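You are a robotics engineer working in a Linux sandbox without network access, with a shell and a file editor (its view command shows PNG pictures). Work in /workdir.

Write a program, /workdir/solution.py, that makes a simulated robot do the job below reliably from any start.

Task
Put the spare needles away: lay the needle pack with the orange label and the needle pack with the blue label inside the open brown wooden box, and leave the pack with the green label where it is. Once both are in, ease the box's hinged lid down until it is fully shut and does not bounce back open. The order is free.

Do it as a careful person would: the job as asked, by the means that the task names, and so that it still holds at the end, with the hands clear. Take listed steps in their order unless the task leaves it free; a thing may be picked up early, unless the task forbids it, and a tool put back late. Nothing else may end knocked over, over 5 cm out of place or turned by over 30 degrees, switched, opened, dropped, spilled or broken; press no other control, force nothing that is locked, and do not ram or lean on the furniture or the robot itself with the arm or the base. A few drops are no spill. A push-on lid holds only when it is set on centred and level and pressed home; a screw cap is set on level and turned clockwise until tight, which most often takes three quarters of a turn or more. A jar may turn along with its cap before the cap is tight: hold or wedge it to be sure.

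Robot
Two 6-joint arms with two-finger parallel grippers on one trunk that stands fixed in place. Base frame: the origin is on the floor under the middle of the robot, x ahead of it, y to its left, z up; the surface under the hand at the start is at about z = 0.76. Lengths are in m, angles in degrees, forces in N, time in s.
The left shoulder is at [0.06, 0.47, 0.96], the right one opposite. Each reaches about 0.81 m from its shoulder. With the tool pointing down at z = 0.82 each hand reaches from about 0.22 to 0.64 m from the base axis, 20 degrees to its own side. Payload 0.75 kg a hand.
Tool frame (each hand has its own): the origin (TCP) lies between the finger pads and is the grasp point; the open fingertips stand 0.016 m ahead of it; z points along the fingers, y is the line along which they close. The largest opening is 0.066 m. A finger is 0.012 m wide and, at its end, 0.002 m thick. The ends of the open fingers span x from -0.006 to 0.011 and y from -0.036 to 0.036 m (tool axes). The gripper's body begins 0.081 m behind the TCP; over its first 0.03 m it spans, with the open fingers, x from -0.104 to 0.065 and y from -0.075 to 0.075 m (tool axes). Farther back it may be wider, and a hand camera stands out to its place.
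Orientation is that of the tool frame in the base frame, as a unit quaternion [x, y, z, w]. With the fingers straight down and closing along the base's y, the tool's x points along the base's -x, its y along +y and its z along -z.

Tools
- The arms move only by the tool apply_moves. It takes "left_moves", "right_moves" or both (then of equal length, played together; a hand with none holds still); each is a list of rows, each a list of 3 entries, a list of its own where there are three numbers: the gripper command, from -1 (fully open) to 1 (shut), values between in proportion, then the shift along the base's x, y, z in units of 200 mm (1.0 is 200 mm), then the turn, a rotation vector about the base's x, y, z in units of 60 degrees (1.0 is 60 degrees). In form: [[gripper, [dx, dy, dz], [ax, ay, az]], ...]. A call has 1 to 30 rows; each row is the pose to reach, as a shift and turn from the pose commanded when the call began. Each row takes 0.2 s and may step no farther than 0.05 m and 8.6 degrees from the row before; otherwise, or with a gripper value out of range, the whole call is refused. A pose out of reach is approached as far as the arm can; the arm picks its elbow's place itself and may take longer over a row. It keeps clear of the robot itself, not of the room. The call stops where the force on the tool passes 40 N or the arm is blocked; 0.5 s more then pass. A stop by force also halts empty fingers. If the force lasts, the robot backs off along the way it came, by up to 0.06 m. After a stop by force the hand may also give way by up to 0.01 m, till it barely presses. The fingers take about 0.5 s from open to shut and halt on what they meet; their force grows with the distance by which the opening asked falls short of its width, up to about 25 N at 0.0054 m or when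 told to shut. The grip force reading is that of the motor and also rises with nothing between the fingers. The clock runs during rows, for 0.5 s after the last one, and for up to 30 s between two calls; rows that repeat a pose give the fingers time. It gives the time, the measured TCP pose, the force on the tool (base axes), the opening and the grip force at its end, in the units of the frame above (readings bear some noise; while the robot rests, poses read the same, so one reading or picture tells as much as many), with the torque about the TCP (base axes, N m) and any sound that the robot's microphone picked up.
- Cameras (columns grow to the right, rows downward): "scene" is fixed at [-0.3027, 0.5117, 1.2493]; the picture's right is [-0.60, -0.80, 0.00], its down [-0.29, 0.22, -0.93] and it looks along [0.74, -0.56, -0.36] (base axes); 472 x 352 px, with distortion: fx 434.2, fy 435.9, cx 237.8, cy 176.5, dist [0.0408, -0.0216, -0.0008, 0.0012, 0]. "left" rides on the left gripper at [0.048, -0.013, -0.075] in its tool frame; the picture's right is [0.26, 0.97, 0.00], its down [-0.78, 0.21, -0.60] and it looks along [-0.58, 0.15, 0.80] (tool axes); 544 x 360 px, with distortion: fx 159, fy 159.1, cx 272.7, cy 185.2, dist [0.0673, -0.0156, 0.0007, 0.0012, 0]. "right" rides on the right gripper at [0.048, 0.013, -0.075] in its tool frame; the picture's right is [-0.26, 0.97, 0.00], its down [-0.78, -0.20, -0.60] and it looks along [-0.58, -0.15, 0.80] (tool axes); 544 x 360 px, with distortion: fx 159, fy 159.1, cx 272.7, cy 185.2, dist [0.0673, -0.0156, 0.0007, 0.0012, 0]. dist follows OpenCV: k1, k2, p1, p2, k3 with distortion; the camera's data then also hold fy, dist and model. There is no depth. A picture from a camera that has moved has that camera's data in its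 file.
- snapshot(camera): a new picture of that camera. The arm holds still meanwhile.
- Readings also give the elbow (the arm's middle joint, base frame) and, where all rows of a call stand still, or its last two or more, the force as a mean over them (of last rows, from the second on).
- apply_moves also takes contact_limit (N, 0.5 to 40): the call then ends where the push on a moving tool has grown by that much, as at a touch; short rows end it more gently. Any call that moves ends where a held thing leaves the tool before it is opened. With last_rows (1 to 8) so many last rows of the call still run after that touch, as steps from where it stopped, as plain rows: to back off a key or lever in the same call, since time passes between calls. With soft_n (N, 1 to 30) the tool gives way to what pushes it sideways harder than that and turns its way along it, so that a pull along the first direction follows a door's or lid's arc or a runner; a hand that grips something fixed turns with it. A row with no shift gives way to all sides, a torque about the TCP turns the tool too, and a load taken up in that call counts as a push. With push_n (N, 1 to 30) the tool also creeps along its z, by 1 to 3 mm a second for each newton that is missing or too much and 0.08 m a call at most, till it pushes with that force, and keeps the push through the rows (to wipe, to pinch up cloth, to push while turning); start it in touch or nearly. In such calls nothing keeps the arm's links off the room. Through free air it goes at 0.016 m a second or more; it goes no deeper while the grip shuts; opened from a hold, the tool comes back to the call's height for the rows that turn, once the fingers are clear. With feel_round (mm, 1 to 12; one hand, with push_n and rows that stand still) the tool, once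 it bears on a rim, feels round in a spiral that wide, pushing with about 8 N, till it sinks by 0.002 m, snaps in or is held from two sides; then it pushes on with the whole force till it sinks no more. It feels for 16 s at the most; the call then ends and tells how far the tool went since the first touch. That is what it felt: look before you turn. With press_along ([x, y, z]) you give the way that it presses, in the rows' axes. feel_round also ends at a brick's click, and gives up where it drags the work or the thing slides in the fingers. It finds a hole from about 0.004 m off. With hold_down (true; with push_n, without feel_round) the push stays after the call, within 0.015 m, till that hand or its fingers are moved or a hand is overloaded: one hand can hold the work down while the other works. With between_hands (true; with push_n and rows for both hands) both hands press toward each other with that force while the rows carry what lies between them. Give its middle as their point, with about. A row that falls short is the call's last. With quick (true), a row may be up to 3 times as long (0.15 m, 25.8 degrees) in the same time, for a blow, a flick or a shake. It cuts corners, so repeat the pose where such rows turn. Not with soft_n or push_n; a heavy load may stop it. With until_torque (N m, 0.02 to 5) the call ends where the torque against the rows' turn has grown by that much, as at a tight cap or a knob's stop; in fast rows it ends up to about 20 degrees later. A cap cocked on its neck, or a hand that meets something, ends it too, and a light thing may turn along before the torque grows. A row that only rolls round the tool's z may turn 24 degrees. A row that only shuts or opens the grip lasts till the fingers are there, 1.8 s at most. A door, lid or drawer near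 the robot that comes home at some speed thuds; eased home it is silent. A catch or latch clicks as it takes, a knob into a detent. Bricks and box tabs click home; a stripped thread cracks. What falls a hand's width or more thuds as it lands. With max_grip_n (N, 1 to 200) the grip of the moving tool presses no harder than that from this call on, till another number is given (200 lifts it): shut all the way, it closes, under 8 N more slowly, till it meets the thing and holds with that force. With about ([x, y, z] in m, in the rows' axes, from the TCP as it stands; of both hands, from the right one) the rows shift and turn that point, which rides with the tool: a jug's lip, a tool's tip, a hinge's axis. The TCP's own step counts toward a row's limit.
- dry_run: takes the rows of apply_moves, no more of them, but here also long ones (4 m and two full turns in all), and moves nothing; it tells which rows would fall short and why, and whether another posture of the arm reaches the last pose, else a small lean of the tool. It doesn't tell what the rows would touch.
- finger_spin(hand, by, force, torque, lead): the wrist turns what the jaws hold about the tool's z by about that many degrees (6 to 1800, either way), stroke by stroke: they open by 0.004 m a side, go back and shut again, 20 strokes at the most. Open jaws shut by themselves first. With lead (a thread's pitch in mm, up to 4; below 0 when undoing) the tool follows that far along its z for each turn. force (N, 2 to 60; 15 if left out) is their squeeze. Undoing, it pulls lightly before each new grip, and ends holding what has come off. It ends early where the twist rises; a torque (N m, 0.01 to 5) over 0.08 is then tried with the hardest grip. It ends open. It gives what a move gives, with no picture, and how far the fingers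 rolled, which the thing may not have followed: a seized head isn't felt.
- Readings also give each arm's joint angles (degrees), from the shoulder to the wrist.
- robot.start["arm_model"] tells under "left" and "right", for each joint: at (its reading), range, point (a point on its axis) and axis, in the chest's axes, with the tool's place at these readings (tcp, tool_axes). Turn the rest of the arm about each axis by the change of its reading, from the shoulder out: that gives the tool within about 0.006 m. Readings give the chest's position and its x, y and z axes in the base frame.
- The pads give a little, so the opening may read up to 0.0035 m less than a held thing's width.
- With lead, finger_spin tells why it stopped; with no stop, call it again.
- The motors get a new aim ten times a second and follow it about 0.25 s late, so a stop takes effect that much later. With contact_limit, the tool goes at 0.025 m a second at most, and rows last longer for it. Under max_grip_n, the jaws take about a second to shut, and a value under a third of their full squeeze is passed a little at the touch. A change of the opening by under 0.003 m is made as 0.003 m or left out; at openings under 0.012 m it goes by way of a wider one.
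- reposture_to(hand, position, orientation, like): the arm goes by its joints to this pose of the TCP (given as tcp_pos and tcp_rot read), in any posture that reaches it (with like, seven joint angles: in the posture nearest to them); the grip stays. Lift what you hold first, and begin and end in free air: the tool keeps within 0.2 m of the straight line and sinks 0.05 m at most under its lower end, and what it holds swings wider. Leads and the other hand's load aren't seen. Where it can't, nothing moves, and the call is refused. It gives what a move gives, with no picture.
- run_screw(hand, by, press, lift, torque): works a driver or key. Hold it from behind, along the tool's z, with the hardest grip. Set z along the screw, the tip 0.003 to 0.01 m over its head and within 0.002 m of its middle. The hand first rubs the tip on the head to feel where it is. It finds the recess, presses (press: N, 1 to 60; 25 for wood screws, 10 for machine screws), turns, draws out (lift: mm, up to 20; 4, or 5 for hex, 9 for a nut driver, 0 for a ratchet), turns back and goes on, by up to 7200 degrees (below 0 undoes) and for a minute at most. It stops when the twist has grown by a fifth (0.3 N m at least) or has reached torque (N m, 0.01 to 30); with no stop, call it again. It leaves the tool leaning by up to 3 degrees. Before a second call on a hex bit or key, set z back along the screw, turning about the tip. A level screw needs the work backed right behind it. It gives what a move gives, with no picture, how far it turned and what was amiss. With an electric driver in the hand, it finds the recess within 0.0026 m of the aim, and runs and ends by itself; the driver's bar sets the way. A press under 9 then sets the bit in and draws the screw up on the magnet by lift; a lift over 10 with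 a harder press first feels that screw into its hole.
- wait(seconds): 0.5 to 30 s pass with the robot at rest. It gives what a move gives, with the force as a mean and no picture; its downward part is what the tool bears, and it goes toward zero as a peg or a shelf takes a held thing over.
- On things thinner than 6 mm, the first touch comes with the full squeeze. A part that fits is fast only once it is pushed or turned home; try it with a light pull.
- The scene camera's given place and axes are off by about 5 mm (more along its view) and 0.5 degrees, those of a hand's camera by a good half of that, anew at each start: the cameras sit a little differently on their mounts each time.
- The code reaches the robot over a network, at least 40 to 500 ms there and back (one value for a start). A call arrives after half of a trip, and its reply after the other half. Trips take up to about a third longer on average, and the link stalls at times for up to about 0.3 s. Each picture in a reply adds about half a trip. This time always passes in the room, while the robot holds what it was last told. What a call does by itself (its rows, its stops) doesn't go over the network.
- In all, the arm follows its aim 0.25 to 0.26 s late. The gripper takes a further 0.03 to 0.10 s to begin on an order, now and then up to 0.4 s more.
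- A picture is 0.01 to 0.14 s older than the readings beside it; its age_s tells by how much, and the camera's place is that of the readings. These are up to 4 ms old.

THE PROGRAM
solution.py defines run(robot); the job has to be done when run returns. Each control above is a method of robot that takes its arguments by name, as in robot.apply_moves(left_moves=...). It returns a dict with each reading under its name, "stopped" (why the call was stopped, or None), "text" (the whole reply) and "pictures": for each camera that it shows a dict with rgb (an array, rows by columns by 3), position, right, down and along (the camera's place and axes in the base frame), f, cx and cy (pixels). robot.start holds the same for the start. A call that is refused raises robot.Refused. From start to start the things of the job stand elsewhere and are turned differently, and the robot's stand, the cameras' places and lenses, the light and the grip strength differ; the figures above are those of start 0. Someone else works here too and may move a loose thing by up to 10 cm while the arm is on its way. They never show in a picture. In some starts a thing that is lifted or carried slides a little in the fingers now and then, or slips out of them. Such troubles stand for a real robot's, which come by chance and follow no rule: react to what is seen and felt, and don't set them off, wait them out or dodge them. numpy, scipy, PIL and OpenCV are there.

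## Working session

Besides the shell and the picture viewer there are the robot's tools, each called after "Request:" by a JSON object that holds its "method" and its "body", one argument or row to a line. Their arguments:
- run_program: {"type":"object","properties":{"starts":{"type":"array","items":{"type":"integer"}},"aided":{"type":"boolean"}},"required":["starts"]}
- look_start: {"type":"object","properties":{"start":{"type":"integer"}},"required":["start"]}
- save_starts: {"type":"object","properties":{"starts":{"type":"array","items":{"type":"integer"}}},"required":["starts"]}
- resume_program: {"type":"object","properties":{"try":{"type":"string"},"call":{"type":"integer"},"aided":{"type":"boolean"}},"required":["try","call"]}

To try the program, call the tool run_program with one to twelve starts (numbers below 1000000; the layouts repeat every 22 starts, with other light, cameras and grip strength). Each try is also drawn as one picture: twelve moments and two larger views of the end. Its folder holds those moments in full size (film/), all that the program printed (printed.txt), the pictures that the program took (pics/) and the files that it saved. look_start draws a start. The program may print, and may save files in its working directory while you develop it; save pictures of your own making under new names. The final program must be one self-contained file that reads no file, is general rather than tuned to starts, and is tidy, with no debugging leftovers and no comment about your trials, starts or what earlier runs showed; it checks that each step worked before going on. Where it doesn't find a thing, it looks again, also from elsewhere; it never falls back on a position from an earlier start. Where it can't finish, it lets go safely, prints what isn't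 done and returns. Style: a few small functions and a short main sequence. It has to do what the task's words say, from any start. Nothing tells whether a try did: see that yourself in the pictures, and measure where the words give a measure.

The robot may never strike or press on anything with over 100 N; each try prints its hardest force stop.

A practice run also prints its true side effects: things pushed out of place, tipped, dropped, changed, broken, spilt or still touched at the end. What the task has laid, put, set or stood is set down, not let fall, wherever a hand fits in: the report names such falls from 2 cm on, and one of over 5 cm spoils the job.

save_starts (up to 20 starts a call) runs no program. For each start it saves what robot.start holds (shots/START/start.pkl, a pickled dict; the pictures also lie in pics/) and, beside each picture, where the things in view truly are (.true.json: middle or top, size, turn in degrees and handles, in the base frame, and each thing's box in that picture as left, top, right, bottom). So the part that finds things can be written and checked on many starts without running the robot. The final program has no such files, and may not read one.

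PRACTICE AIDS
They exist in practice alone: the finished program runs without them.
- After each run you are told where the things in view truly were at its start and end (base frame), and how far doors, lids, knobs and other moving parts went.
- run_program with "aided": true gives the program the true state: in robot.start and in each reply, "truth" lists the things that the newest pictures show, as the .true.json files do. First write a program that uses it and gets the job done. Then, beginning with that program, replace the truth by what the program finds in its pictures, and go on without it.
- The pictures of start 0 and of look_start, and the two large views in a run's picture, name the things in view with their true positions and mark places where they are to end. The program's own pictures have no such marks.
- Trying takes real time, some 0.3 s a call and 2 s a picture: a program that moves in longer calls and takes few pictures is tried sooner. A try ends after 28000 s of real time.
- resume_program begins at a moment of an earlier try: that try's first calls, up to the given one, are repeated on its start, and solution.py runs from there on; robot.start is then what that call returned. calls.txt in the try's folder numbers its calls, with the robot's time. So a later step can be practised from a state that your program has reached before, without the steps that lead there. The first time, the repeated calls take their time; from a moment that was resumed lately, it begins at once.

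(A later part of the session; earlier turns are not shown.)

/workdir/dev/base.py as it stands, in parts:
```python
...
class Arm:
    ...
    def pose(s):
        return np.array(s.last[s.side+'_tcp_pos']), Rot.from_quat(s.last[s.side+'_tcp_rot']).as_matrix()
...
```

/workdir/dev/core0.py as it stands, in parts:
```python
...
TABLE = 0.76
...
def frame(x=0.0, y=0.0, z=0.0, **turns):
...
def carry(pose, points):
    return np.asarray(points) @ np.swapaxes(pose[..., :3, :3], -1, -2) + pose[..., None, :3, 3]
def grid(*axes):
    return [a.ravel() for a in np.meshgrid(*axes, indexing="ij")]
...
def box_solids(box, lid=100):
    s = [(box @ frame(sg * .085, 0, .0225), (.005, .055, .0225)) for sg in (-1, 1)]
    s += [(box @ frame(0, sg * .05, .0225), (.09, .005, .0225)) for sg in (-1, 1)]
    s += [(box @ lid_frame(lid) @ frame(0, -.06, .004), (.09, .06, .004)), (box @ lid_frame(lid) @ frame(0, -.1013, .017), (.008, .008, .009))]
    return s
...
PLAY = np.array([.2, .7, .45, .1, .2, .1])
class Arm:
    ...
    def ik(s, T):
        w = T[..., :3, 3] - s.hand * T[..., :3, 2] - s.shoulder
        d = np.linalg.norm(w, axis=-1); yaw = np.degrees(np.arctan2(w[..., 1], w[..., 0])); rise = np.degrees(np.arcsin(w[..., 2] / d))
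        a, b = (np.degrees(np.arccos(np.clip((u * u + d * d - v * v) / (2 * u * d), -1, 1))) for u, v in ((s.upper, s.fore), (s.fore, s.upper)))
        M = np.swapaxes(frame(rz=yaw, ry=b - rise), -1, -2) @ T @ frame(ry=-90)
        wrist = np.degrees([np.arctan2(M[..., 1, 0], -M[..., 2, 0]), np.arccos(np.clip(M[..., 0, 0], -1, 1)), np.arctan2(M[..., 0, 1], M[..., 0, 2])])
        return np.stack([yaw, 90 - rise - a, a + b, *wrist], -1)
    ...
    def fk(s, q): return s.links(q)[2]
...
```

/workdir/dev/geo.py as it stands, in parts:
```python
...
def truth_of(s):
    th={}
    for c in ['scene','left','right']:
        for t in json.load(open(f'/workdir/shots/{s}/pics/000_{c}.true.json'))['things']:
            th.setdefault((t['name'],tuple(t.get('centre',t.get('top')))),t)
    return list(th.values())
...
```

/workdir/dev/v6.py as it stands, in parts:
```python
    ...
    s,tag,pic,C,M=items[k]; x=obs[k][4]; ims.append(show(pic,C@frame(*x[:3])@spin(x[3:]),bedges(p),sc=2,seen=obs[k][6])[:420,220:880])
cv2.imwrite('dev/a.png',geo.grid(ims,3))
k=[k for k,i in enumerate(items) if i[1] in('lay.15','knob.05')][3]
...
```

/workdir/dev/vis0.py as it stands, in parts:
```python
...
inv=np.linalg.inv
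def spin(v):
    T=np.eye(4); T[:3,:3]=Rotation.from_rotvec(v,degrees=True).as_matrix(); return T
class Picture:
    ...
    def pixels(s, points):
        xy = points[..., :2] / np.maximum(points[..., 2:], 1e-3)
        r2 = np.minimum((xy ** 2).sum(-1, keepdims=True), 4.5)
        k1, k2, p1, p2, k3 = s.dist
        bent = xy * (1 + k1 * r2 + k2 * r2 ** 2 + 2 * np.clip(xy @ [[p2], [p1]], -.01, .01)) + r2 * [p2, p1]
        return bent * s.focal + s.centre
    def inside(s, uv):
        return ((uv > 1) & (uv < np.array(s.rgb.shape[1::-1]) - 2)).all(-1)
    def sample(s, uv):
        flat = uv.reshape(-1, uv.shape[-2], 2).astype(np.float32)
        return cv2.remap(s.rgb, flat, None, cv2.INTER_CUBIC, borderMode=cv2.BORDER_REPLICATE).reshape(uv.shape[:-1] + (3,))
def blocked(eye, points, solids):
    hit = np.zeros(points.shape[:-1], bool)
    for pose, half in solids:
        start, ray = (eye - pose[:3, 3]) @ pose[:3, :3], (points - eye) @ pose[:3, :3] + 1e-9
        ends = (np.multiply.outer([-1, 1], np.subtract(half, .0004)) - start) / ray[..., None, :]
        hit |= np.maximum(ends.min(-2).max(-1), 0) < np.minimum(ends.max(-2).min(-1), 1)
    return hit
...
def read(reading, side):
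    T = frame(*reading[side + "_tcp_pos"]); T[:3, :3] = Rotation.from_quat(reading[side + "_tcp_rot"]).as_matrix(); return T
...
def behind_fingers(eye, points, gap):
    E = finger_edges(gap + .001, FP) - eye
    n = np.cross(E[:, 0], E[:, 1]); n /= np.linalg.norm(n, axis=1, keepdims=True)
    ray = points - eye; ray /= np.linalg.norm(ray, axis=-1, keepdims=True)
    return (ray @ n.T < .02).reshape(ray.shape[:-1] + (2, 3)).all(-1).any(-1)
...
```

```bash
cd /workdir && cat > dev/v7.py <<'EOF'
from core0 import *
np.set_printoptions(precision=2,suppress=True,linewidth=220,sign=' ',floatmode='fixed')
D=pickle.load(open('runs/008_start4/track.pkl','rb'))
for side in('right',):
    L=D[side]
    for a,b in list(zip(L,L[1:]))[:42]:
        print(f'{b[0]:5s}',np.round(b[2][1:3]).astype(int),'dcmd',np.round(b[1]-a[1],1),'err',b[1]-b[2],b[4] or '')
EOF
python3 dev/v7.py
```

```text
big   [-4 97] dcmd [-39.60 -22.90  34.10   0.10 -12.00 -39.60] err [ 0.41 -0.26  0.27 -0.44 -0.52  0.32] 
big   [  5  97] dcmd [ 39.20  11.00  -2.00  -4.60 -20.20  23.80] err [-0.01  1.36 -1.12 -0.45 -0.51  0.15] 
wait  [  5  97] dcmd [ 0.00  0.00  0.00  0.00  0.00  0.00] err [ 0.01  1.34 -1.02 -0.46 -0.43  0.17] 
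down  [   6  100] dcmd [ 0.00  1.40  4.30 -0.20 -5.70  0.50] err [ 0.03  1.50 -0.08 -0.48 -0.62  0.31] 
small [   7  101] dcmd [-1.10  0.50  1.40  0.20 -2.00 -1.00] err [-0.27  1.54 -0.22 -0.33 -0.63 -0.04] 
up    [  7  97] dcmd [ 1.10 -2.00 -5.70  0.10  7.70  0.50] err [ 0.26 -0.36 -1.30 -0.31  0.19  0.39] 
big   [ 20  82] dcmd [  0.70  14.50 -15.40 -17.30  19.20  59.30] err [-0.27  0.98 -1.52  0.45  0.72  0.10] 
wait  [ 20  81] dcmd [ 0.00  0.00  0.00  0.00  0.00  0.00] err [-0.26  0.91 -1.36  0.45  0.63  0.14] 
down  [ 21  84] dcmd [ 0.00  1.30  4.00 -0.20 -5.00  2.00] err [-0.19  1.15 -0.17  0.32 -0.02  0.50] 
small [ 21  86] dcmd [ 0.10  0.10  1.90 -0.10 -1.80  0.90] err [-0.20  1.12 -0.33  0.49 -0.08  0.15] 
up    [ 21  81] dcmd [-0.10 -1.40 -6.00  0.30  6.80 -2.90] err [-0.31 -0.37 -1.17  0.67  0.27 -0.02] 
big   [ 13  85] dcmd [ -39.00   -9.00    5.50   24.50   -2.30 -111.60] err [ 0.65 -1.09  0.93 -0.74 -0.91  0.83] 
wait  [ 13  85] dcmd [ 0.00  0.00  0.00  0.00  0.00  0.00] err [ 0.66 -1.01  0.82 -0.74 -0.87  0.83] 
down  [ 13  90] dcmd [ 0.00  1.00  4.60  0.00 -5.60 -0.30] err [ 0.74  0.01  0.71 -0.81 -0.88  1.08] 
small [ 13  91] dcmd [-0.40  0.20  1.70  0.00 -1.90 -0.50] err [ 0.63  0.19  0.80 -0.82 -1.04  1.00] 
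up    [ 13  86] dcmd [ 0.40 -1.20 -6.30 -0.10  7.50  0.80] err [ 0.69 -1.01 -0.30 -0.94 -0.34  0.94] 
big   [ 35  59] dcmd [ 46.30  24.20 -28.50 -27.40   1.70 106.10] err [-0.01  0.62 -1.50  0.28  0.70  0.19] 
wait  [ 35  59] dcmd [ 0.00  0.00  0.00  0.00  0.00  0.00] err [ 0.00  0.62 -1.45  0.25  0.76  0.21] 
down  [ 36  62] dcmd [ 0.00  0.70  4.70 -0.30 -4.90  2.30] err [-0.11  0.78 -0.37  0.20 -0.04  0.16] 
small [ 36  64] dcmd [-0.20  0.30  1.50 -0.10 -1.70  0.50] err [-0.36  0.90 -0.61  0.19 -0.00  0.02] 
up    [ 36  58] dcmd [ 0.20 -1.00 -6.20  0.40  6.60 -2.80] err [-0.25 -0.18 -0.87  0.57  0.19 -0.25] 
big   [ 21  82] dcmd [ -27.00  -16.50   24.90   22.30  -21.90 -102.30] err [ 0.22 -1.37  0.45 -0.96 -0.74  0.53] 
wait  [ 21  82] dcmd [ 0.00  0.00  0.00  0.00  0.00  0.00] err [ 0.23 -1.33  0.37 -0.96 -0.70  0.54] 
down  [ 21  85] dcmd [ 0.00  1.40  4.00 -0.10 -5.40  0.30] err [ 0.18  0.08  0.76 -0.95 -1.10  0.69] 
small [ 21  88] dcmd [-0.10 -0.20  2.20 -0.00 -2.10 -0.00] err [ 0.26 -0.07  0.57 -1.00 -0.89  0.78] 
up    [ 21  83] dcmd [ 0.10 -1.20 -6.20  0.20  7.50 -0.30] err [ 0.39 -1.23 -0.85 -0.98 -0.27  0.80] 
big   [ 28  64] dcmd [ 11.00   9.30 -19.40  11.80  27.50  67.20] err [ 0.20  0.69 -1.16  0.24  0.50  0.16] 
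wait  [ 28  64] dcmd [ 0.00  0.00  0.00  0.00  0.00  0.00] err [ 0.15  0.69 -1.05  0.16  0.48  0.10] 
down  [ 28  68] dcmd [ 0.00  0.50  5.10  0.00 -5.40 -0.90] err [-0.04  1.04 -0.65  0.26  0.51 -0.39] 
small [ 29  70] dcmd [-0.30  0.60  1.00  0.00 -1.60 -0.60] err [-0.32  1.09 -0.93  0.32  0.68 -0.32] 
up    [ 29  64] dcmd [ 0.30 -1.00 -6.10 -0.00  7.00  1.50] err [ 0.00 -0.14 -1.49  0.19  0.70  0.07] 
big   [ 16  81] dcmd [ -5.20 -13.90  18.80   2.50 -10.50  12.50] err [-0.51 -1.21  0.75  0.50 -0.46 -0.36] 
wait  [ 16  81] dcmd [ 0.00  0.00  0.00  0.00  0.00  0.00] err [-0.50 -1.16  0.66  0.50 -0.43 -0.34] 
down  [ 16  86] dcmd [ 0.00  0.90  4.70  0.30 -5.40 -1.20] err [-0.37 -0.22  0.38  0.45 -0.23 -0.66] 
small [ 16  88] dcmd [ 0.10  0.10  1.80  0.10 -1.90 -0.30] err [-0.20 -0.07  0.26  0.44 -0.31 -0.40] 
up    [ 16  82] dcmd [-0.10 -1.00 -6.50 -0.40  7.30  1.50] err [-0.42 -1.13 -0.14  0.21  0.12 -0.32] 
big   [ 13  89] dcmd [ 10.50  -2.90   7.80 -24.20 -14.70  32.40] err [-0.35 -0.95  0.27  0.67 -0.39 -0.49] 
wait  [ 13  89] dcmd [ 0.00  0.00  0.00  0.00  0.00  0.00] err [-0.35 -0.91  0.19  0.67 -0.36 -0.50] 
down  [ 13  93] dcmd [ 0.00  1.40  4.20 -0.60 -5.50  1.40] err [-0.35  0.45  0.17  0.63 -0.60 -0.42] 
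small [ 13  96] dcmd [-0.20 -0.10  2.10 -0.20 -2.00  0.30] err [-0.54  0.33  0.03  0.73 -0.39 -0.73] 
up    [ 13  90] dcmd [ 0.20 -1.30 -6.40  0.80  7.50 -1.70] err [-0.40 -0.65 -1.11  0.95  0.08 -0.91] 
big   [ 20  77] dcmd [  7.40   9.50 -14.10  -8.90   7.10   6.90] err [-0.14  1.04 -1.48  0.78  0.37 -0.09] 
```

```bash
cd /workdir && cat > dev/v8.py <<'EOF'
from vis0 import *
from scipy.optimize import least_squares
np.set_printoptions(precision=2,suppress=True,linewidth=220,sign=' ',floatmode='fixed')
class Fake: pass
rb=Fake(); rb.start=pickle.load(open('shots/4/start.pkl','rb'))
D=pickle.load(open('runs/008_start4/track.pkl','rb'))
for side in('left','right'):
    L=[l for l in D[side] if l[0]!='wait']; A=Arm(rb,side); print(A.read().round(4)[:3])
    C=np.array([l[1] for l in L]); Q=np.array([l[2] for l in L])
    def sim(v):
        c=A.ik(frame(*v[:3]/1000)@A.fk(C)@spin(v[3:6])); out=[]
        for k in range(1,len(c)):
            play=v[6:12]; q=np.clip(Q[k-1],c[k]-v[12:18]-play,c[k]-v[12:18]+play); out.append(q-Q[k])
        return np.array(out),c
    r=least_squares(lambda v:np.r_[sim(v)[0].ravel(),v[12:]*.5],np.r_[np.zeros(6),PLAY,np.zeros(6)])
    e,c=sim(r.x); print(side,r.x,'\nrms',e.std(0))
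    P=A.fk(Q[1:]+e)[:,:3,3]-A.fk(Q[1:])[:,:3,3]; print('mm',(P*1000).std(0))
    if side=='right':
        for k in range(1,22): print(f'{L[k][0]:5s}',np.round(c[k]-c[k-1],1),c[k]-Q[k])
EOF
python3 dev/v8.py
```

```text
[[-1.00  0.00 -0.01  0.35]
 [ 0.00  1.00  0.01  0.08]
 [ 0.01  0.01 -1.00  1.01]]
left [-1.50  0.27 11.45  1.03 -0.66  0.06  0.17  0.71  0.52  0.22  0.25  0.18 -0.08 -0.95 -0.32 -0.01  0.14  0.00] 
rms [ 0.13  0.24  0.23  0.15  0.20  0.20]
mm [ 0.85  0.84  1.08]
[[-1.00 -0.00 -0.01  0.31]
 [ 0.00  1.00 -0.01 -0.17]
 [ 0.01 -0.01 -1.00  1.09]]
right [-2.11 -0.95  7.73 -0.83 -0.56 -0.04  0.16  0.94  0.56  0.17  0.26  0.17  0.02 -1.14 -0.34  0.07  0.22  0.00] 
rms [ 0.12  0.23  0.30  0.10  0.23  0.20]
mm [ 0.94  0.93  1.71]
big   [-40.30 -22.90  33.80   0.70 -11.40 -40.30] [-0.23 -1.19 -0.35  0.28  0.34 -0.39]
big   [ 39.70  10.70  -1.40  -4.80 -20.80  24.10] [-0.08  0.13 -1.16  0.01 -0.18 -0.22]
down  [ 0.00  1.30  4.40 -0.20 -5.70  0.50] [-0.04  0.15  0.02  0.01 -0.31 -0.12]
small [-1.10  0.50  1.50  0.20 -2.00 -1.10] [-0.35  0.15 -0.08  0.19 -0.32 -0.51]
up    [ 1.10 -1.80 -5.90  0.00  7.80  0.60] [ 0.19 -1.60 -1.34  0.15  0.53  0.01]
big   [  1.20  14.50 -15.20 -18.30  19.20  59.60] [ 0.15 -0.20 -1.33 -0.09  1.00  0.11]
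down  [ 0.00  1.20  4.20 -0.20 -5.00  2.10] [ 0.23 -0.12  0.16 -0.22  0.25  0.57]
small [ 0.10  0.00  1.90 -0.10 -1.80  0.90] [ 0.23 -0.19  0.03 -0.05  0.19  0.25]
up    [-0.10 -1.30 -6.10  0.30  6.80 -3.00] [ 0.11 -1.54 -0.98  0.13  0.55 -0.01]
big   [ -40.10   -8.60    4.80   26.00   -1.50 -112.30] [ 0.03 -1.85  0.40  0.20  0.15  0.15]
down  [-0.00  0.90  4.70  0.10 -5.60 -0.40] [ 0.12 -0.89  0.32  0.15  0.17  0.31]
small [-0.40  0.10  1.80  0.00 -1.90 -0.50] [ 0.01 -0.74  0.45  0.14  0.01  0.18]
up    [ 0.40 -1.00 -6.50 -0.10  7.50  0.90] [ 0.07 -1.78 -0.83  0.01  0.72  0.26]
big   [ 47.20  23.80 -27.50 -28.90   0.50 106.80] [ 0.33 -0.55 -0.96 -0.24  0.56  0.24]
down  [ 0.00  0.60  4.80 -0.30 -4.90  2.30] [ 0.23 -0.46  0.30 -0.34 -0.20  0.28]
small [-0.20  0.30  1.50 -0.10 -1.70  0.60] [-0.02 -0.36  0.09 -0.35 -0.17  0.15]
up    [ 0.20 -0.90 -6.30  0.40  6.60 -2.90] [ 0.09 -1.35 -0.33  0.05  0.06 -0.20]
big   [ -27.80  -16.30   24.10   24.00  -21.00 -103.40] [-0.22 -2.27  0.19  0.24  0.08 -0.50]
down  [ 0.00  1.30  4.20 -0.10 -5.40  0.10] [-0.26 -0.93  0.65  0.32 -0.32 -0.47]
small [-0.10 -0.20  2.30  0.00 -2.10 -0.10] [-0.18 -1.11  0.49  0.29 -0.11 -0.44]
up    [ 0.10 -1.10 -6.40  0.10  7.50 -0.10] [-0.05 -2.13 -1.11  0.22  0.55 -0.23]
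```

```bash
cd /workdir && cat > dev/data.py <<'EOF'
import pickle, numpy as np, glob, geo
from core0 import frame, TABLE
def things(truth):
    out={}
    b=[t for t in truth if t['name']=='needle box' and 'centre' in t]
    if b: out['box']=np.array([*b[0]['centre'][:2],b[0]['yaw']])
    P=sorted([t for t in truth if t['name']=='needle pack'],key=lambda t:t['centre'][1])
    if len(P)==3:
        for n,t in zip(('green','orange','blue'),P): out[n]=np.array([*t['centre'][:2],t['yaw']])
    return out
def layout(s):
    s%=22; th=geo.truth_of(s)+(geo.truth_of(s+22) if s<18 else [])
    return things(list({(t['name'],tuple(np.round(t.get('centre',t.get('top')),2))):t for t in th}.values()))
def starts():
    for s in range(40):
        st=pickle.load(open(f'shots/{s}/start.pkl','rb'))
        for side in('left','right'): yield dict(name=f'{s}{side[0]}',s=s,side=side,pic=st['pictures'][side],reading=st,truth=layout(s),tag='start')
def logs():
    for s in (0,4,12,18):
        D=pickle.load(open(f'runs/007_start{s}/log.pkl','rb'))
        for L in D['log']: yield dict(L,name=f"{s}{L['side'][0]} {L['tag']}",s=s,truth=things(D['truth']))
if __name__=='__main__':
    for s in range(22): print(s,{k:list(map(float,v)) for k,v in layout(s).items()})
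EOF
python3 dev/data.py
cat > dev/find.py <<'EOF'
from vis0 import *
LABELS = {"orange": (.7, 0, -.7), "blue": (-.7, 0, .7), "green": (-.6, .8, -.2)}
def patch(x, y, w, h):
    px, py = grid(np.linspace(-w, w, 3), np.linspace(-h, h, 3)); return np.c_[x + px, y + py, np.full(9, .006)]
PATCHES = np.array([patch(0, -.01, .012, .012), patch(0, .018, .012, .005),
    patch(-.025, -.01, .002, .012), patch(.025, -.01, .002, .012), patch(0, -.035, .012, .002),
    patch(-.025, .018, .002, .005), patch(.025, .018, .002, .005), patch(0, .035, .012, .002)])
def pack_look(pic, poses):
    uv = pic.pixels(carry(poses, PATCHES.reshape(-1, 3)))
    c = np.log(pic.sample(uv).clip(0).reshape(-1, 8, 9, 3) + 8)
    m = c.mean(2); white, label = m[:, 0], m[:, 1]
    tint = label - white; tint = tint - tint.mean(-1, keepdims=True)
    bright = (white[:, None] - m[:, 2:5])[..., 1:].mean(-1)
    apart = np.linalg.norm(label[:, None] - m[:, 5:], axis=-1)
    cues = np.c_[bright / .25, apart / .25, np.linalg.norm(tint, axis=-1) / .15, (white - label).mean(-1) / .15]
    even = c[:, :2].std(2).mean((1, 2)) + .5*c[:,2:].std(2).mean((1,2))
    score = np.tanh(cues.clip(0)).prod(1) * np.exp(-2*even) * pic.inside(uv[:, :18]).all(1)
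    return score, tint, m, even
def find_packs(pic, camera, centre, half=.45):
    axis = np.arange(-half, half, .004); X, Y = np.meshgrid(axis + centre[0], axis + centre[1])
    uv = pic.pixels(carry(inv(camera), np.stack([X, Y, X * 0 + TABLE + .006], -1)))
    blue = np.log(pic.sample(uv)[..., 2].clip(0) + 30)
    blob = (cv2.GaussianBlur(blue, (0, 0), 2.5) - cv2.GaussianBlur(blue, (0, 0), 6)) * pic.inside(uv)
    peaks = np.argwhere((blob == cv2.dilate(blob, np.ones((7, 7)))) & (blob > .02))
    out = []
    dx, dy, yaw = grid(*[np.linspace(-.008, .008, 5)] * 2, np.arange(0, 360, 10))
    for i, j in peaks:
        poses = frame(X[i, j] + dx, Y[i, j] + dy, TABLE, rz=yaw) @ frame(y=.01)
        score, tint, m, even = pack_look(pic, inv(camera) @ poses); k = score.argmax()
        out.append((score[k], np.r_[poses[k, :2, 3], yaw[k]], tint[k], m[k], even[k]))
    return sorted(out, key=lambda o: -o[0])
EOF
cat > dev/v9.py <<'EOF'
from find import *
import data, geo, itertools, time
np.set_printoptions(precision=2,suppress=True,linewidth=220)
rows=[]; t0=time.time()
for L in itertools.chain(data.starts(),data.logs()):
    pic=Picture(L['pic']); T=read(L['reading'],L['side']); M=inv(T)@pic.pose; tr=L['truth']
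    if 'green' not in tr: continue
    F=find_packs(pic,pic.pose,(.4,0) if L['s']%22!=5 else (.5,-.4)); used=set()
    sol=box_solids(frame(*tr['box'][:2],TABLE,rz=tr['box'][2])) if 'box' in tr else []
    for n in LABELS:
        P=carry(frame(*tr[n][:2],TABLE,rz=tr[n][2]),PATCHES.reshape(-1,3)); Pc=carry(inv(pic.pose),P)
        vis=(pic.inside(pic.pixels(Pc))&~blocked(pic.pose[:3,3],P,sol)&~behind_fingers(M[:3,3],carry(M,Pc),.066)).all()
        d=np.linalg.norm(pic.pose[:3,3]-P[0]); near=[k for k,f in enumerate(F) if np.linalg.norm(f[1][:2]-tr[n][:2])<.012+.5*d*d*.6+.05*d]
        used|=set(near)
        if vis:
            f=F[near[0]] if near else (0,np.zeros(3),np.zeros(3),np.zeros((8,3)),0)
            rows.append((n,L['name'],d,f[0],(f[1][2]-tr[n][2]+180)%360-180,f[2],f[3],f[4],f[1],L))
    for k,f in enumerate(F):
        if k not in used and f[0]>.15: rows.append(('false',L['name'],0,f[0],0,f[2],f[3],f[4],f[1],L))
print(time.time()-t0)
for n in list(LABELS)+['false']:
    R=sorted([r for r in rows if r[0]==n],key=lambda r:r[3]*(-1 if n=='false' else 1)); print(n,len(R),np.percentile([r[3] for r in R],[5,25,50,90]),'yawbad',[(r[1],round(r[2],2),round(r[3],2)) for r in R if abs(r[4])>25 and r[3]>0][-8:])
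    for r in R[:7]: print('   ',r[1],f'd={r[2]:.2f} s={r[3]:.2f} dy={r[4]:.0f}',r[5],r[8])
    G=np.array([r[5] for r in R if r[3]>.2 and abs(r[4])<25]); H=np.degrees(np.arctan2(G@[-1,2,-1]/6**.5,G@[1,0,-1]/2**.5))%360; print('  hue',np.percentile((H+60)%360-60,[0,5,50,95,100]),'sat',np.percentile(np.linalg.norm(G,axis=1),[0,5,50,95]))
ims=[]
for n in list(LABELS)+['false']:
    for r in sorted([r for r in rows if r[0]==n],key=lambda r:r[3]*(-1 if n=='false' else 1))[:12]:
        pic=Picture(r[9]['pic']); p=r[8] if n=='false' else r[9]['truth'][n]
        X,Y=np.meshgrid(*[np.linspace(-.07,.07,150)]*2); im=pic.sample(pic.pixels(carry(inv(pic.pose)@frame(*p[:2],TABLE,rz=p[2]),np.stack([X,-Y,X*0+.006],-1)))).clip(0,255).astype(np.uint8)[...,::-1].copy()
        cv2.putText(im,f'{r[1][:9]} {r[3]:.2f}',(2,12),0,.45,(0,255,255),1); ims.append(im)
cv2.imwrite('dev/a.png',geo.grid(ims,12))
EOF
python3 dev/v9.py
```

```text
0 {'box': [0.38, 0.077, 165.0], 'green': [0.385, -0.252, -90.0], 'orange': [0.317, -0.122, -21.0], 'blue': [0.355, 0.206, 127.0]}
1 {'box': [0.36, 0.063, 6.0], 'green': [0.335, -0.142, -90.0], 'orange': [0.299, -0.063, 27.0], 'blue': [0.376, 0.326, 170.0]}
2 {'box': [0.306, 0.13, 83.0], 'green': [0.335, -0.167, -90.0], 'orange': [0.377, -0.021, 137.0], 'blue': [0.445, 0.27, 75.0]}
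3 {'box': [0.432, 0.055, 0.0], 'green': [0.317, -0.2, -90.0], 'orange': [0.363, -0.139, 113.0], 'blue': [0.308, 0.371, -169.0]}
4 {'box': [0.37, -0.072, 22.0], 'green': [0.385, -0.326, -90.0], 'orange': [0.435, -0.225, -109.0], 'blue': [0.355, 0.162, 149.0]}
5 {'box': [0.655, -0.415, 128.0], 'green': [0.39, -0.649, -135.0], 'orange': [0.444, -0.566, -102.0], 'blue': [0.675, -0.22, -6.0]}
6 {'box': [0.34, -0.053, -147.0], 'green': [0.335, -0.316, -90.0], 'orange': [0.439, -0.217, 146.0], 'blue': [0.384, 0.222, 30.0]}
7 {'box': [0.32, -0.03, -110.0], 'green': [0.385, -0.275, -90.0], 'orange': [0.473, -0.202, 55.0], 'blue': [0.48, 0.18, -153.0]}
8 {'box': [0.381, -0.001, -22.0], 'green': [0.385, -0.326, -90.0], 'orange': [0.423, -0.165, 52.0], 'blue': [0.316, 0.288, -80.0]}
9 {'box': [0.326, 0.081, -68.0], 'green': [0.335, -0.233, -90.0], 'orange': [0.299, -0.067, -173.0], 'blue': [0.371, 0.301, 130.0]}
10 {'box': [0.326, 0.013, 46.0], 'green': [0.335, -0.327, -90.0], 'orange': [0.442, -0.246, -164.0], 'blue': [0.357, 0.275, 177.0]}
11 {'box': [0.331, 0.103, 11.0], 'green': [0.335, -0.202, -90.0], 'orange': [0.359, -0.139, 56.0], 'blue': [0.36, 0.245, -162.0]}
12 {'box': [0.413, -0.021, 18.0], 'green': [0.35, -0.3, -90.0], 'orange': [0.483, -0.207, 14.0], 'blue': [0.488, 0.155, -70.0]}
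13 {'box': [0.334, 0.078, -68.0], 'green': [0.335, -0.163, -90.0], 'orange': [0.439, -0.137, -28.0], 'blue': [0.343, 0.29, -58.0]}
14 {'box': [0.407, -0.11, 78.0], 'green': [0.335, -0.356, -90.0], 'orange': [0.26, -0.214, 169.0], 'blue': [0.433, 0.195, 0.0]}
15 {'box': [0.352, 0.032, -151.0], 'green': [0.252, -0.25, -90.0], 'orange': [0.36, -0.112, 11.0], 'blue': [0.369, 0.18, 171.0]}
16 {'box': [0.286, 0.167, -150.0], 'green': [0.335, -0.23, -90.0], 'orange': [0.428, -0.166, -46.0], 'blue': [0.249, 0.319, 133.0]}
17 {'box': [0.365, 0.113, 88.0], 'green': [0.385, -0.295, -90.0], 'orange': [0.329, -0.12, 146.0], 'blue': [0.414, 0.34, -25.0]}
18 {'box': [0.38, 0.062, -89.0], 'green': [0.385, -0.261, -90.0], 'orange': [0.395, -0.204, 79.0], 'blue': [0.436, 0.228, -149.0]}
19 {'box': [0.333, 0.041, -166.0], 'green': [0.335, -0.271, -90.0], 'orange': [0.387, -0.205, 55.0], 'blue': [0.312, 0.178, -153.0]}
20 {'box': [0.371, 0.099, 95.0], 'green': [0.296, -0.2, -90.0], 'orange': [0.372, -0.075, 149.0], 'blue': [0.339, 0.379, 17.0]}
21 {'box': [0.397, -0.087, -125.0], 'green': [0.335, -0.434, -90.0], 'orange': [0.24, -0.242, 82.0], 'blue': [0.368, 0.074, 36.0]}
125.27877926826477
orange 80 [0.37 0.6  0.68 0.77] yawbad [('0r park', np.float64(0.46), np.float32(0.29)), ('10l', np.float64(0.5), np.float32(0.36)), ('32l', np.float64(0.56), np.float32(0.46)), ('3l', np.float64(0.55), np.float32(0.55)), ('12r pack.035', np.float64(0.12), np.float32(0.57)), ('0l pack.11', np.float64(0.2), np.float32(0.63))]
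    0r park d=0.46 s=0.29 dy=-149 [ 0.12  0.02 -0.13] [  0.32  -0.21 190.  ]
    4r knob.05 d=0.39 s=0.34 dy=19 [ 0.25 -0.04 -0.21] [  0.46  -0.25 270.  ]
    10l d=0.50 s=0.36 dy=-176 [ 0.14 -0.02 -0.11] [ 0.4  -0.24 20.  ]
    12r lay.075 d=0.31 s=0.36 dy=-4 [ 0.21 -0.04 -0.18] [ 0.48 -0.18 10.  ]
    4l knob.1 d=0.44 s=0.37 dy=9 [ 0.2  -0.04 -0.16] [  0.42  -0.21 260.  ]
    32l d=0.56 s=0.46 dy=164 [ 0.37  0.04 -0.42] [ 0.5 -0.3  0. ]
    22r d=0.32 s=0.48 dy=1 [ 0.46 -0.05 -0.41] [  0.3   -0.12 340.  ]
  hue [-19.45 -10.67  -7.56  -4.97  -4.66] sat [0.18 0.32 0.48 0.62]
blue 73 [0.4  0.57 0.65 0.74] yawbad [('8r', np.float64(0.56), np.float32(0.07)), ('3l', np.float64(0.43), np.float32(0.34)), ('29l', np.float64(0.47), np.float32(0.4)), ('18r', np.float64(0.49), np.float32(0.41)), ('4l', np.float64(0.34), np.float32(0.44)), ('35l', np.float64(0.38), np.float32(0.46)), ('1l', np.float64(0.39), np.float32(0.52))]
    8r d=0.56 s=0.07 dy=-50 [-0.13 -0.01  0.14] [  0.44   0.27 230.  ]
    34l d=0.45 s=0.32 dy=0 [-0.08 -0.01  0.1 ] [  0.5    0.14 290.  ]
    3l d=0.43 s=0.34 dy=149 [ 0.13 -0.   -0.13] [  0.31   0.39 340.  ]
    29l d=0.47 s=0.40 dy=153 [ 0.21  0.02 -0.22] [0.49 0.2  0.  ]
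    18r d=0.49 s=0.41 dy=179 [ 0.19  0.01 -0.2 ] [ 0.45  0.26 30.  ]
    32l d=0.43 s=0.44 dy=-7 [-0.1  -0.01  0.11] [  0.37   0.26 170.  ]
    4l d=0.34 s=0.44 dy=-49 [ 0.17  0.01 -0.18] [  0.35   0.16 100.  ]
  hue [177.37 179.23 182.43 186.5  189.05] sat [0.12 0.2  0.34 0.46]
green 56 [0.36 0.6  0.65 0.7 ] yawbad [('34l', np.float64(0.54), np.float32(0.18)), ('26r', np.float64(0.42), np.float32(0.47)), ('1r', np.float64(0.33), np.float32(0.54)), ('18r park', np.float64(0.41), np.float32(0.67)), ('8l', np.float64(0.61), np.float32(0.76))]
    4r knob.05 d=0.46 s=0.04 dy=-10 [-0.03  0.02  0.01] [  0.4   -0.37 260.  ]
    34l d=0.54 s=0.18 dy=100 [ 0.22 -0.02 -0.2 ] [ 0.36 -0.31 10.  ]
    39r d=0.41 s=0.33 dy=0 [-0.04  0.07 -0.03] [  0.41  -0.3  270.  ]
    17r d=0.43 s=0.37 dy=10 [-0.08  0.08  0.  ] [  0.41  -0.3  280.  ]
    12l lay.15 d=0.36 s=0.39 dy=0 [-0.09  0.12 -0.03] [  0.34  -0.32 270.  ]
    10r d=0.37 s=0.47 dy=10 [-0.07  0.15 -0.09] [  0.36  -0.32 280.  ]
    26r d=0.42 s=0.47 dy=30 [ 0.1   0.12 -0.22] [  0.4   -0.35 300.  ]
  hue [ -8.41  87.59  98.2  106.99 121.65] sat [0.09 0.17 0.23 0.29]
false 1848 [0.16 0.2  0.25 0.39] yawbad []
    12r free d=0.00 s=0.63 dy=0 [ 0.22  0.01 -0.23] [  0.72   0.4  310.  ]
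    18r free d=0.00 s=0.59 dy=0 [ 0.28 -0.01 -0.28] [  0.74   0.43 320.  ]
    10l d=0.00 s=0.57 dy=0 [ 0.42  0.   -0.42] [  0.67   0.41 300.  ]
    13l d=0.00 s=0.57 dy=0 [ 0.53  0.04 -0.56] [  0.65   0.43 210.  ]
    34l d=0.00 s=0.57 dy=0 [ 0.47  0.02 -0.5 ] [  0.7   0.4 350. ]
    18r free d=0.00 s=0.57 dy=0 [ 0.37 -0.   -0.36] [  0.74   0.45 310.  ]
    0r free d=0.00 s=0.57 dy=0 [ 0.36 -0.01 -0.35] [  0.72   0.33 310.  ]
  hue [-54.77  -9.24   6.85 190.64 268.19] sat [0.07 0.14 0.27 0.59]
```

View /workdir/dev/a.png

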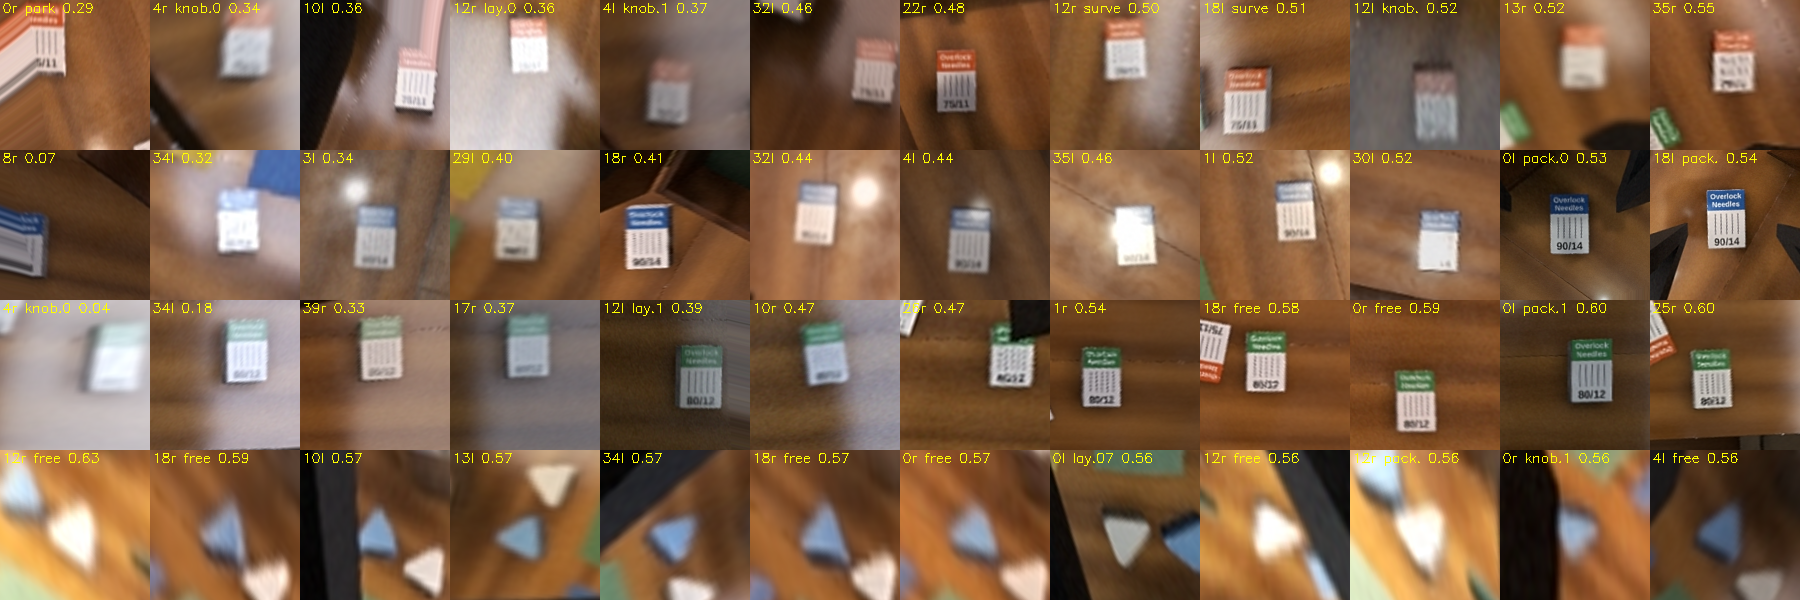

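```bash
cd /workdir && cat >> dev/v9.py <<'EOF'
pickle.dump([r[:9] for r in rows],open('dev/rows.pkl','wb'))
EOF
python3 dev/v9.py >/dev/null; cat > dev/v10.py <<'EOF'
import pickle,numpy as np
np.set_printoptions(precision=2,suppress=True,linewidth=220)
rows=pickle.load(open('dev/rows.pkl','rb'))
B=np.array([[1,1,1],[3,-3,0],[0,3,-3]]).T/3
for n in('orange','blue','green','false'):
    R=[r for r in rows if r[0]==n and r[3]>(.4 if n=='false' else .2) and abs(r[4])<25]; M=np.array([r[6] for r in R])@B
    print(n,len(R),'(lum, R-G, G-B) pct 2/10/50/90/98')
    for nm,v in(('white',M[:,0]),('label-white',M[:,1]-M[:,0]),('flank-white',(M[:,2:5]-M[:,:1]).reshape(-1,3)),('label-flank',(M[:,1:2]-M[:,5:]).reshape(-1,3))):
        print(f'  {nm:12s}',*np.percentile(v,[2,10,50,90,98],axis=0).T)
EOF
python3 dev/v10.py
```

```text
orange 74 (lum, R-G, G-B) pct 2/10/50/90/98
  white        [4.66 4.94 5.22 5.38 5.45] [-0.03 -0.01  0.04  0.09  0.11] [-0.05 -0.04  0.01  0.05  0.08]
  label-white  [-0.6  -0.53 -0.38 -0.32 -0.25] [0.24 0.34 0.42 0.49 0.52] [0.13 0.19 0.26 0.34 0.39]
  flank-white  [-1.28 -1.17 -1.   -0.51 -0.28] [0.06 0.14 0.33 0.39 0.42] [0.03 0.12 0.46 0.62 0.67]
  label-flank  [-0.14  0.3   0.55  0.77  0.92] [-0.12 -0.02  0.05  0.15  0.21] [-0.41 -0.37 -0.22 -0.05  0.09]
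blue 66 (lum, R-G, G-B) pct 2/10/50/90/98
  white        [4.75 5.   5.23 5.47 5.53] [-0.03 -0.01  0.04  0.06  0.08] [-0.02 -0.01  0.02  0.07  0.08]
  label-white  [-0.8  -0.61 -0.42 -0.26 -0.19] [-0.36 -0.31 -0.22 -0.14 -0.07] [-0.36 -0.32 -0.26 -0.18 -0.11]
  flank-white  [-1.25 -1.08 -0.8  -0.59 -0.47] [0.15 0.23 0.31 0.37 0.4 ] [0.13 0.24 0.38 0.54 0.65]
  label-flank  [0.06 0.2  0.41 0.62 0.77] [-0.73 -0.68 -0.54 -0.34 -0.21] [-0.98 -0.89 -0.63 -0.33 -0.14]
green 50 (lum, R-G, G-B) pct 2/10/50/90/98
  white        [4.86 4.96 5.22 5.32 5.34] [-0.05 -0.03  0.03  0.09  0.1 ] [-0.08 -0.04 -0.    0.04  0.06]
  label-white  [-0.65 -0.56 -0.47 -0.36 -0.22] [-0.38 -0.35 -0.29 -0.22  0.36] [0.1  0.21 0.26 0.29 0.32]
  flank-white  [-1.25 -1.21 -1.   -0.71 -0.44] [0.12 0.22 0.36 0.4  0.43] [0.07 0.22 0.52 0.64 0.7 ]
  label-flank  [0.15 0.32 0.56 0.73 0.87] [-0.74 -0.72 -0.63 -0.37 -0.02] [-0.38 -0.33 -0.26 -0.06  0.07]
false 164 (lum, R-G, G-B) pct 2/10/50/90/98
  white        [3.89 4.49 4.94 5.27 5.47] [-0.19 -0.12  0.07  0.23  0.31] [-0.2  -0.14  0.07  0.23  0.42]
  label-white  [-1.61 -0.95 -0.54 -0.3  -0.22] [-0.25  0.11  0.26  0.45  0.51] [-0.3   0.16  0.31  0.58  0.8 ]
  flank-white  [-1.85 -0.97 -0.56 -0.32 -0.23] [-0.12  0.01  0.23  0.45  0.54] [-0.14 -0.    0.28  0.54  0.69]
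  label-flank  [-0.82 -0.46  0.19  0.59  1.35] [-0.3  -0.16 -0.03  0.19  0.32] [-0.42 -0.3  -0.04  0.33  0.64]
```

```bash
cd /workdir && cat > dev/find.py <<'EOF'
from vis0 import *
LABELS = {"orange": (-.61, .67, .42), "blue": (-.78, -.41, -.48), "green": (-.77, -.48, .43)}
def patch(x, y, w, h):
    px, py = grid(np.linspace(-w, w, 3), np.linspace(-h, h, 3)); return np.c_[x + px, y + py, np.full(9, .006)]
PATCHES = np.array([patch(0, -.01, .013, .013), patch(0, .018, .012, .005),
    patch(-.025, -.01, .002, .012), patch(.025, -.01, .002, .012), patch(0, -.035, .012, .002),
    patch(-.025, .018, .002, .005), patch(.025, .018, .002, .005), patch(0, .035, .012, .002)])
def shades(rgb): return np.log(rgb.clip(0) + 8) @ np.array([[1 / 3, 1, 0], [1 / 3, -1, 1], [1 / 3, 0, -1]])
def pack_look(pic, poses, colour):
    uv = pic.pixels(carry(poses, PATCHES.reshape(-1, 3)))
    c = shades(pic.sample(uv)).reshape(-1, 8, 9, 3); m = c.mean(2); white, label = m[:, 0], m[:, 1]
    tint = (label - white) @ LABELS[colour]
    cues = np.c_[(white[:, None] - m[:, 2:5]) @ [1, -.5, -.5] / .35, np.linalg.norm(label[:, None] - m[:, 5:], axis=-1) / .3, tint / .25]
    flaws = np.c_[(label - white - np.outer(tint, LABELS[colour])) / [.2, .12, .12], (white[:, 1:] - [.04, .01]) / .16, c[:, :2].std(2).reshape(-1, 6) / np.tile([.6, .2, .2], 2)]
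    return np.tanh(cues.clip(0)).prod(1) * np.exp(-(flaws ** 2).sum(1)) * pic.inside(uv[:, :18]).all(1)
def find_packs(pic, camera, centre, colour, half=.45):
    axis = np.arange(-half, half, .004); X, Y = np.meshgrid(axis + centre[0], axis + centre[1])
    uv = pic.pixels(carry(inv(camera), np.stack([X, Y, X * 0 + TABLE + .006], -1)))
    s = shades(pic.sample(uv)); blue = s[..., 0] - np.abs(s[..., 1:]).sum(-1)
    blob = (cv2.GaussianBlur(blue, (0, 0), 2.5) - cv2.GaussianBlur(blue, (0, 0), 6)) * pic.inside(uv)
    peaks = np.argwhere((blob == cv2.dilate(blob, np.ones((7, 7)))) & (blob > .04) & (blue > 4.2))
    out = []
    dx, dy, yaw = grid(*[np.linspace(-.009, .009, 7)] * 2, np.arange(0, 360, 10))
    for i, j in peaks:
        poses = frame(X[i, j] + dx, Y[i, j] + dy, TABLE, rz=yaw) @ frame(y=.008)
        score = pack_look(pic, inv(camera) @ poses, colour); k = score.argmax()
        out.append((score[k], np.r_[poses[k, :2, 3], yaw[k]]))
    return sorted(out, key=lambda o: -o[0])
EOF
cat > dev/v9.py <<'EOF'
from find import *
import data, geo, itertools, time
from multiprocessing import Pool
np.set_printoptions(precision=2,suppress=True,linewidth=220)
ALL=list(itertools.chain(data.starts(),data.logs()))
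def one(idx):
    L=ALL[idx]; rows=[]; cv2.setNumThreads(0)
    pic=Picture(L['pic']); T=read(L['reading'],L['side']); M=inv(T)@pic.pose; tr=L['truth']
    sol=box_solids(frame(*tr['box'][:2],TABLE,rz=tr['box'][2])) if 'box' in tr else []
    for n in LABELS:
        F=find_packs(pic,pic.pose,(.4,0) if L['s']%22!=5 else (.5,-.4),n)
        P=carry(frame(*tr[n][:2],TABLE,rz=tr[n][2]),PATCHES.reshape(-1,3)); Pc=carry(inv(pic.pose),P); uv=pic.pixels(Pc)
        vis=(pic.inside(uv+9)&pic.inside(uv-9)&~blocked(pic.pose[:3,3],P,sol)&~behind_fingers(M[:3,3],carry(M,Pc),.066)).all()
        d=np.linalg.norm(pic.pose[:3,3]-P[0]); near=[k for k,f in enumerate(F) if np.linalg.norm(f[1][:2]-tr[n][:2])<.015+.3*d*d+.05*d]
        if vis:
            f=F[near[0]] if near else (0,tr[n])
            rows.append((n,L['name'],d,f[0],(f[1][2]-tr[n][2]+180)%360-180,f[1],idx))
        for k,f in enumerate(F):
            if k not in near and f[0]>.02: rows.append(('false',n[0]+L['name'],0,f[0],0,f[1],idx))
    return rows
t0=time.time(); rows=sum(Pool(2).map(one,range(len(ALL))),[]); print(time.time()-t0); ims=[]
for n in list(LABELS)+['false']:
    R=sorted([r for r in rows if r[0]==n],key=lambda r:r[3]*(-1 if n=='false' else 1)); print(n,len(R),np.percentile([r[3] for r in R],[5,25,50,90]),'yawbad',[(r[1],round(float(r[3]),2)) for r in R if abs(r[4])>25 and r[3]>0][-8:])
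    for r in R[:12]:
        L=ALL[r[6]]; pic=Picture(L['pic']); p=r[5]
        X,Y=np.meshgrid(*[np.linspace(-.07,.07,150)]*2); im=pic.sample(pic.pixels(carry(inv(pic.pose)@frame(*p[:2],TABLE,rz=p[2]),np.stack([X,-Y,X*0+.006],-1)))).clip(0,255).astype(np.uint8)[...,::-1].copy()
        cv2.putText(im,f'{r[1][:9]} {r[3]:.2f}',(2,12),0,.45,(0,255,255),1); ims.append(im)
cv2.imwrite('dev/a.png',geo.grid(ims,12))
EOF
OMP_NUM_THREADS=1 OPENBLAS_NUM_THREADS=1 python3 dev/v9.py
```

```text
126.91731858253479
orange 75 [0.13 0.34 0.45 0.67] yawbad []
blue 71 [0.12 0.41 0.6  0.78] yawbad []
green 55 [0.13 0.47 0.63 0.8 ] yawbad [('4r knob.1', 0.13)]
false 1786 [0.02 0.03 0.04 0.09] yawbad []
```

View /workdir/dev/a.png

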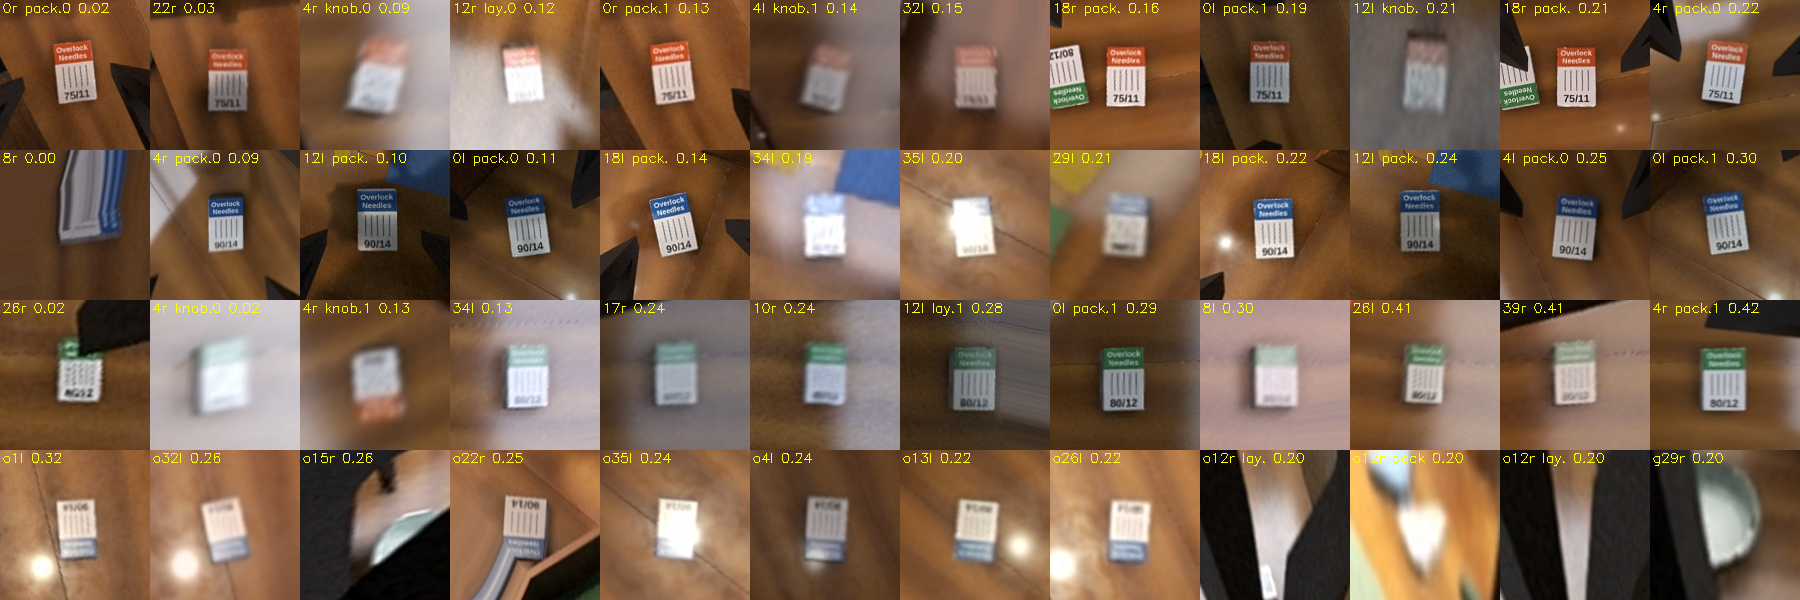

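```bash
cd /workdir && cat > dev/find.py <<'EOF'
from vis0 import *
LABELS = {"orange": (-.66, .63, .41), "blue": (-.78, -.41, -.48), "green": (-.77, -.48, .43)}
def patch(x, y, w, h):
    px, py = grid(np.linspace(-w, w, 3), np.linspace(-h, h, 3)); return np.c_[x + px, y + py, np.zeros(9)]
PATCHES = np.array([patch(0, -.01, .012, .012), patch(0, .018, .012, .004),
    patch(-.025, -.01, .002, .012), patch(.025, -.01, .002, .012), patch(0, -.035, .012, .002),
    patch(-.025, .018, .002, .005), patch(.025, .018, .002, .005), patch(0, .035, .012, .002)])
def shades(rgb): return np.log(rgb.clip(0) + 8) @ np.float32([[1 / 3, 1, 0], [1 / 3, -1, 1], [1 / 3, 0, -1]])
def pack_look(c, colour):
    m = c.mean(2); white, label = m[:, 0], m[:, 1]
    tint = (label - white) @ LABELS[colour]
    cues = np.c_[(white[:, None] - m[:, 2:5]) @ [1, -.5, -.5] / .35, np.linalg.norm(label[:, None] - m[:, 5:], axis=-1) / .3, tint / .25]
    off = (label - white - np.outer(tint, LABELS[colour])) / (.1 + .5 * np.abs(tint[:, None]))
    flaws = np.c_[off / [.6, .35, .35], (white[:, 1:] - [.04, .01]) / .18, c[:, :2].std(2).reshape(-1, 6) / np.tile([.6, .2, .2], 2)]
    return np.tanh(cues.clip(0)).prod(1) * np.exp(-(flaws ** 2).sum(1))
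def find_packs(pic, camera, centre, half, clear):
    axis = np.arange(-half, half, .002); X, Y = np.meshgrid(axis + centre[0], axis + centre[1])
    points = carry(inv(camera), np.stack([X, Y, X * 0 + TABLE + .006], -1)); uv = pic.pixels(points)
    flat = shades(cv2.GaussianBlur(pic.sample(uv), (0, 0), 1.2))
    white = flat[..., 0] - np.abs(flat[..., 1:]).sum(-1)
    blob = (cv2.GaussianBlur(white, (0, 0), 5) - cv2.GaussianBlur(white, (0, 0), 12))
    ok = cv2.erode(np.uint8(pic.inside(uv) & clear(points)), np.ones((15, 15)))
    peaks = np.argwhere((blob == cv2.dilate(blob, np.ones((13, 13)))) & (blob > .04) & (white > 4.1) & (ok > 0))
    out = []
    dx, dy, yaw = grid(*[np.linspace(-.009, .009, 7)] * 2, np.arange(0, 360, 10))
    turned = frame(dx, dy, rz=yaw) @ frame(y=.008); spots = carry(turned, PATCHES.reshape(-1, 3))[..., :2] / .002
    for i, j in peaks:
        c = cv2.remap(flat, np.float32(spots + (j, i)), None, cv2.INTER_LINEAR).reshape(-1, 8, 9, 3)
        score = np.array([pack_look(c, colour) for colour in LABELS]); n, k = np.unravel_index(score.argmax(), score.shape)
        out.append((score[n, k], np.r_[turned[k, :2, 3] + (X[i, j], Y[i, j]), yaw[k]], list(LABELS)[n]))
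    return sorted(out, key=lambda o: -o[0])
EOF
python3 - <<'EOF'
s=open('/workdir/dev/v9.py').read()
s=s.replace("""    for n in LABELS:
        F=find_packs(pic,pic.pose,(.4,0) if L['s']%22!=5 else (.5,-.4),n)""","""    FF=find_packs(pic,pic.pose,(.4,0) if L['s']%22!=5 else (.5,-.4),.45,lambda P:~behind_fingers(M[:3,3],carry(M,P),.066))
    for n in LABELS:
        F=[f for f in FF if f[2]==n]""")
open('/workdir/dev/v9.py','w').write(s)
EOF
OMP_NUM_THREADS=1 OPENBLAS_NUM_THREADS=1 python3 dev/v9.py
```

```text
26.155163764953613
orange 77 [0.1  0.4  0.6  0.78] yawbad []
blue 70 [0.16 0.63 0.75 0.87] yawbad [('35l', 0.0)]
green 56 [0.09 0.68 0.76 0.87] yawbad []
false 412 [0.02 0.03 0.04 0.09] yawbad []
```

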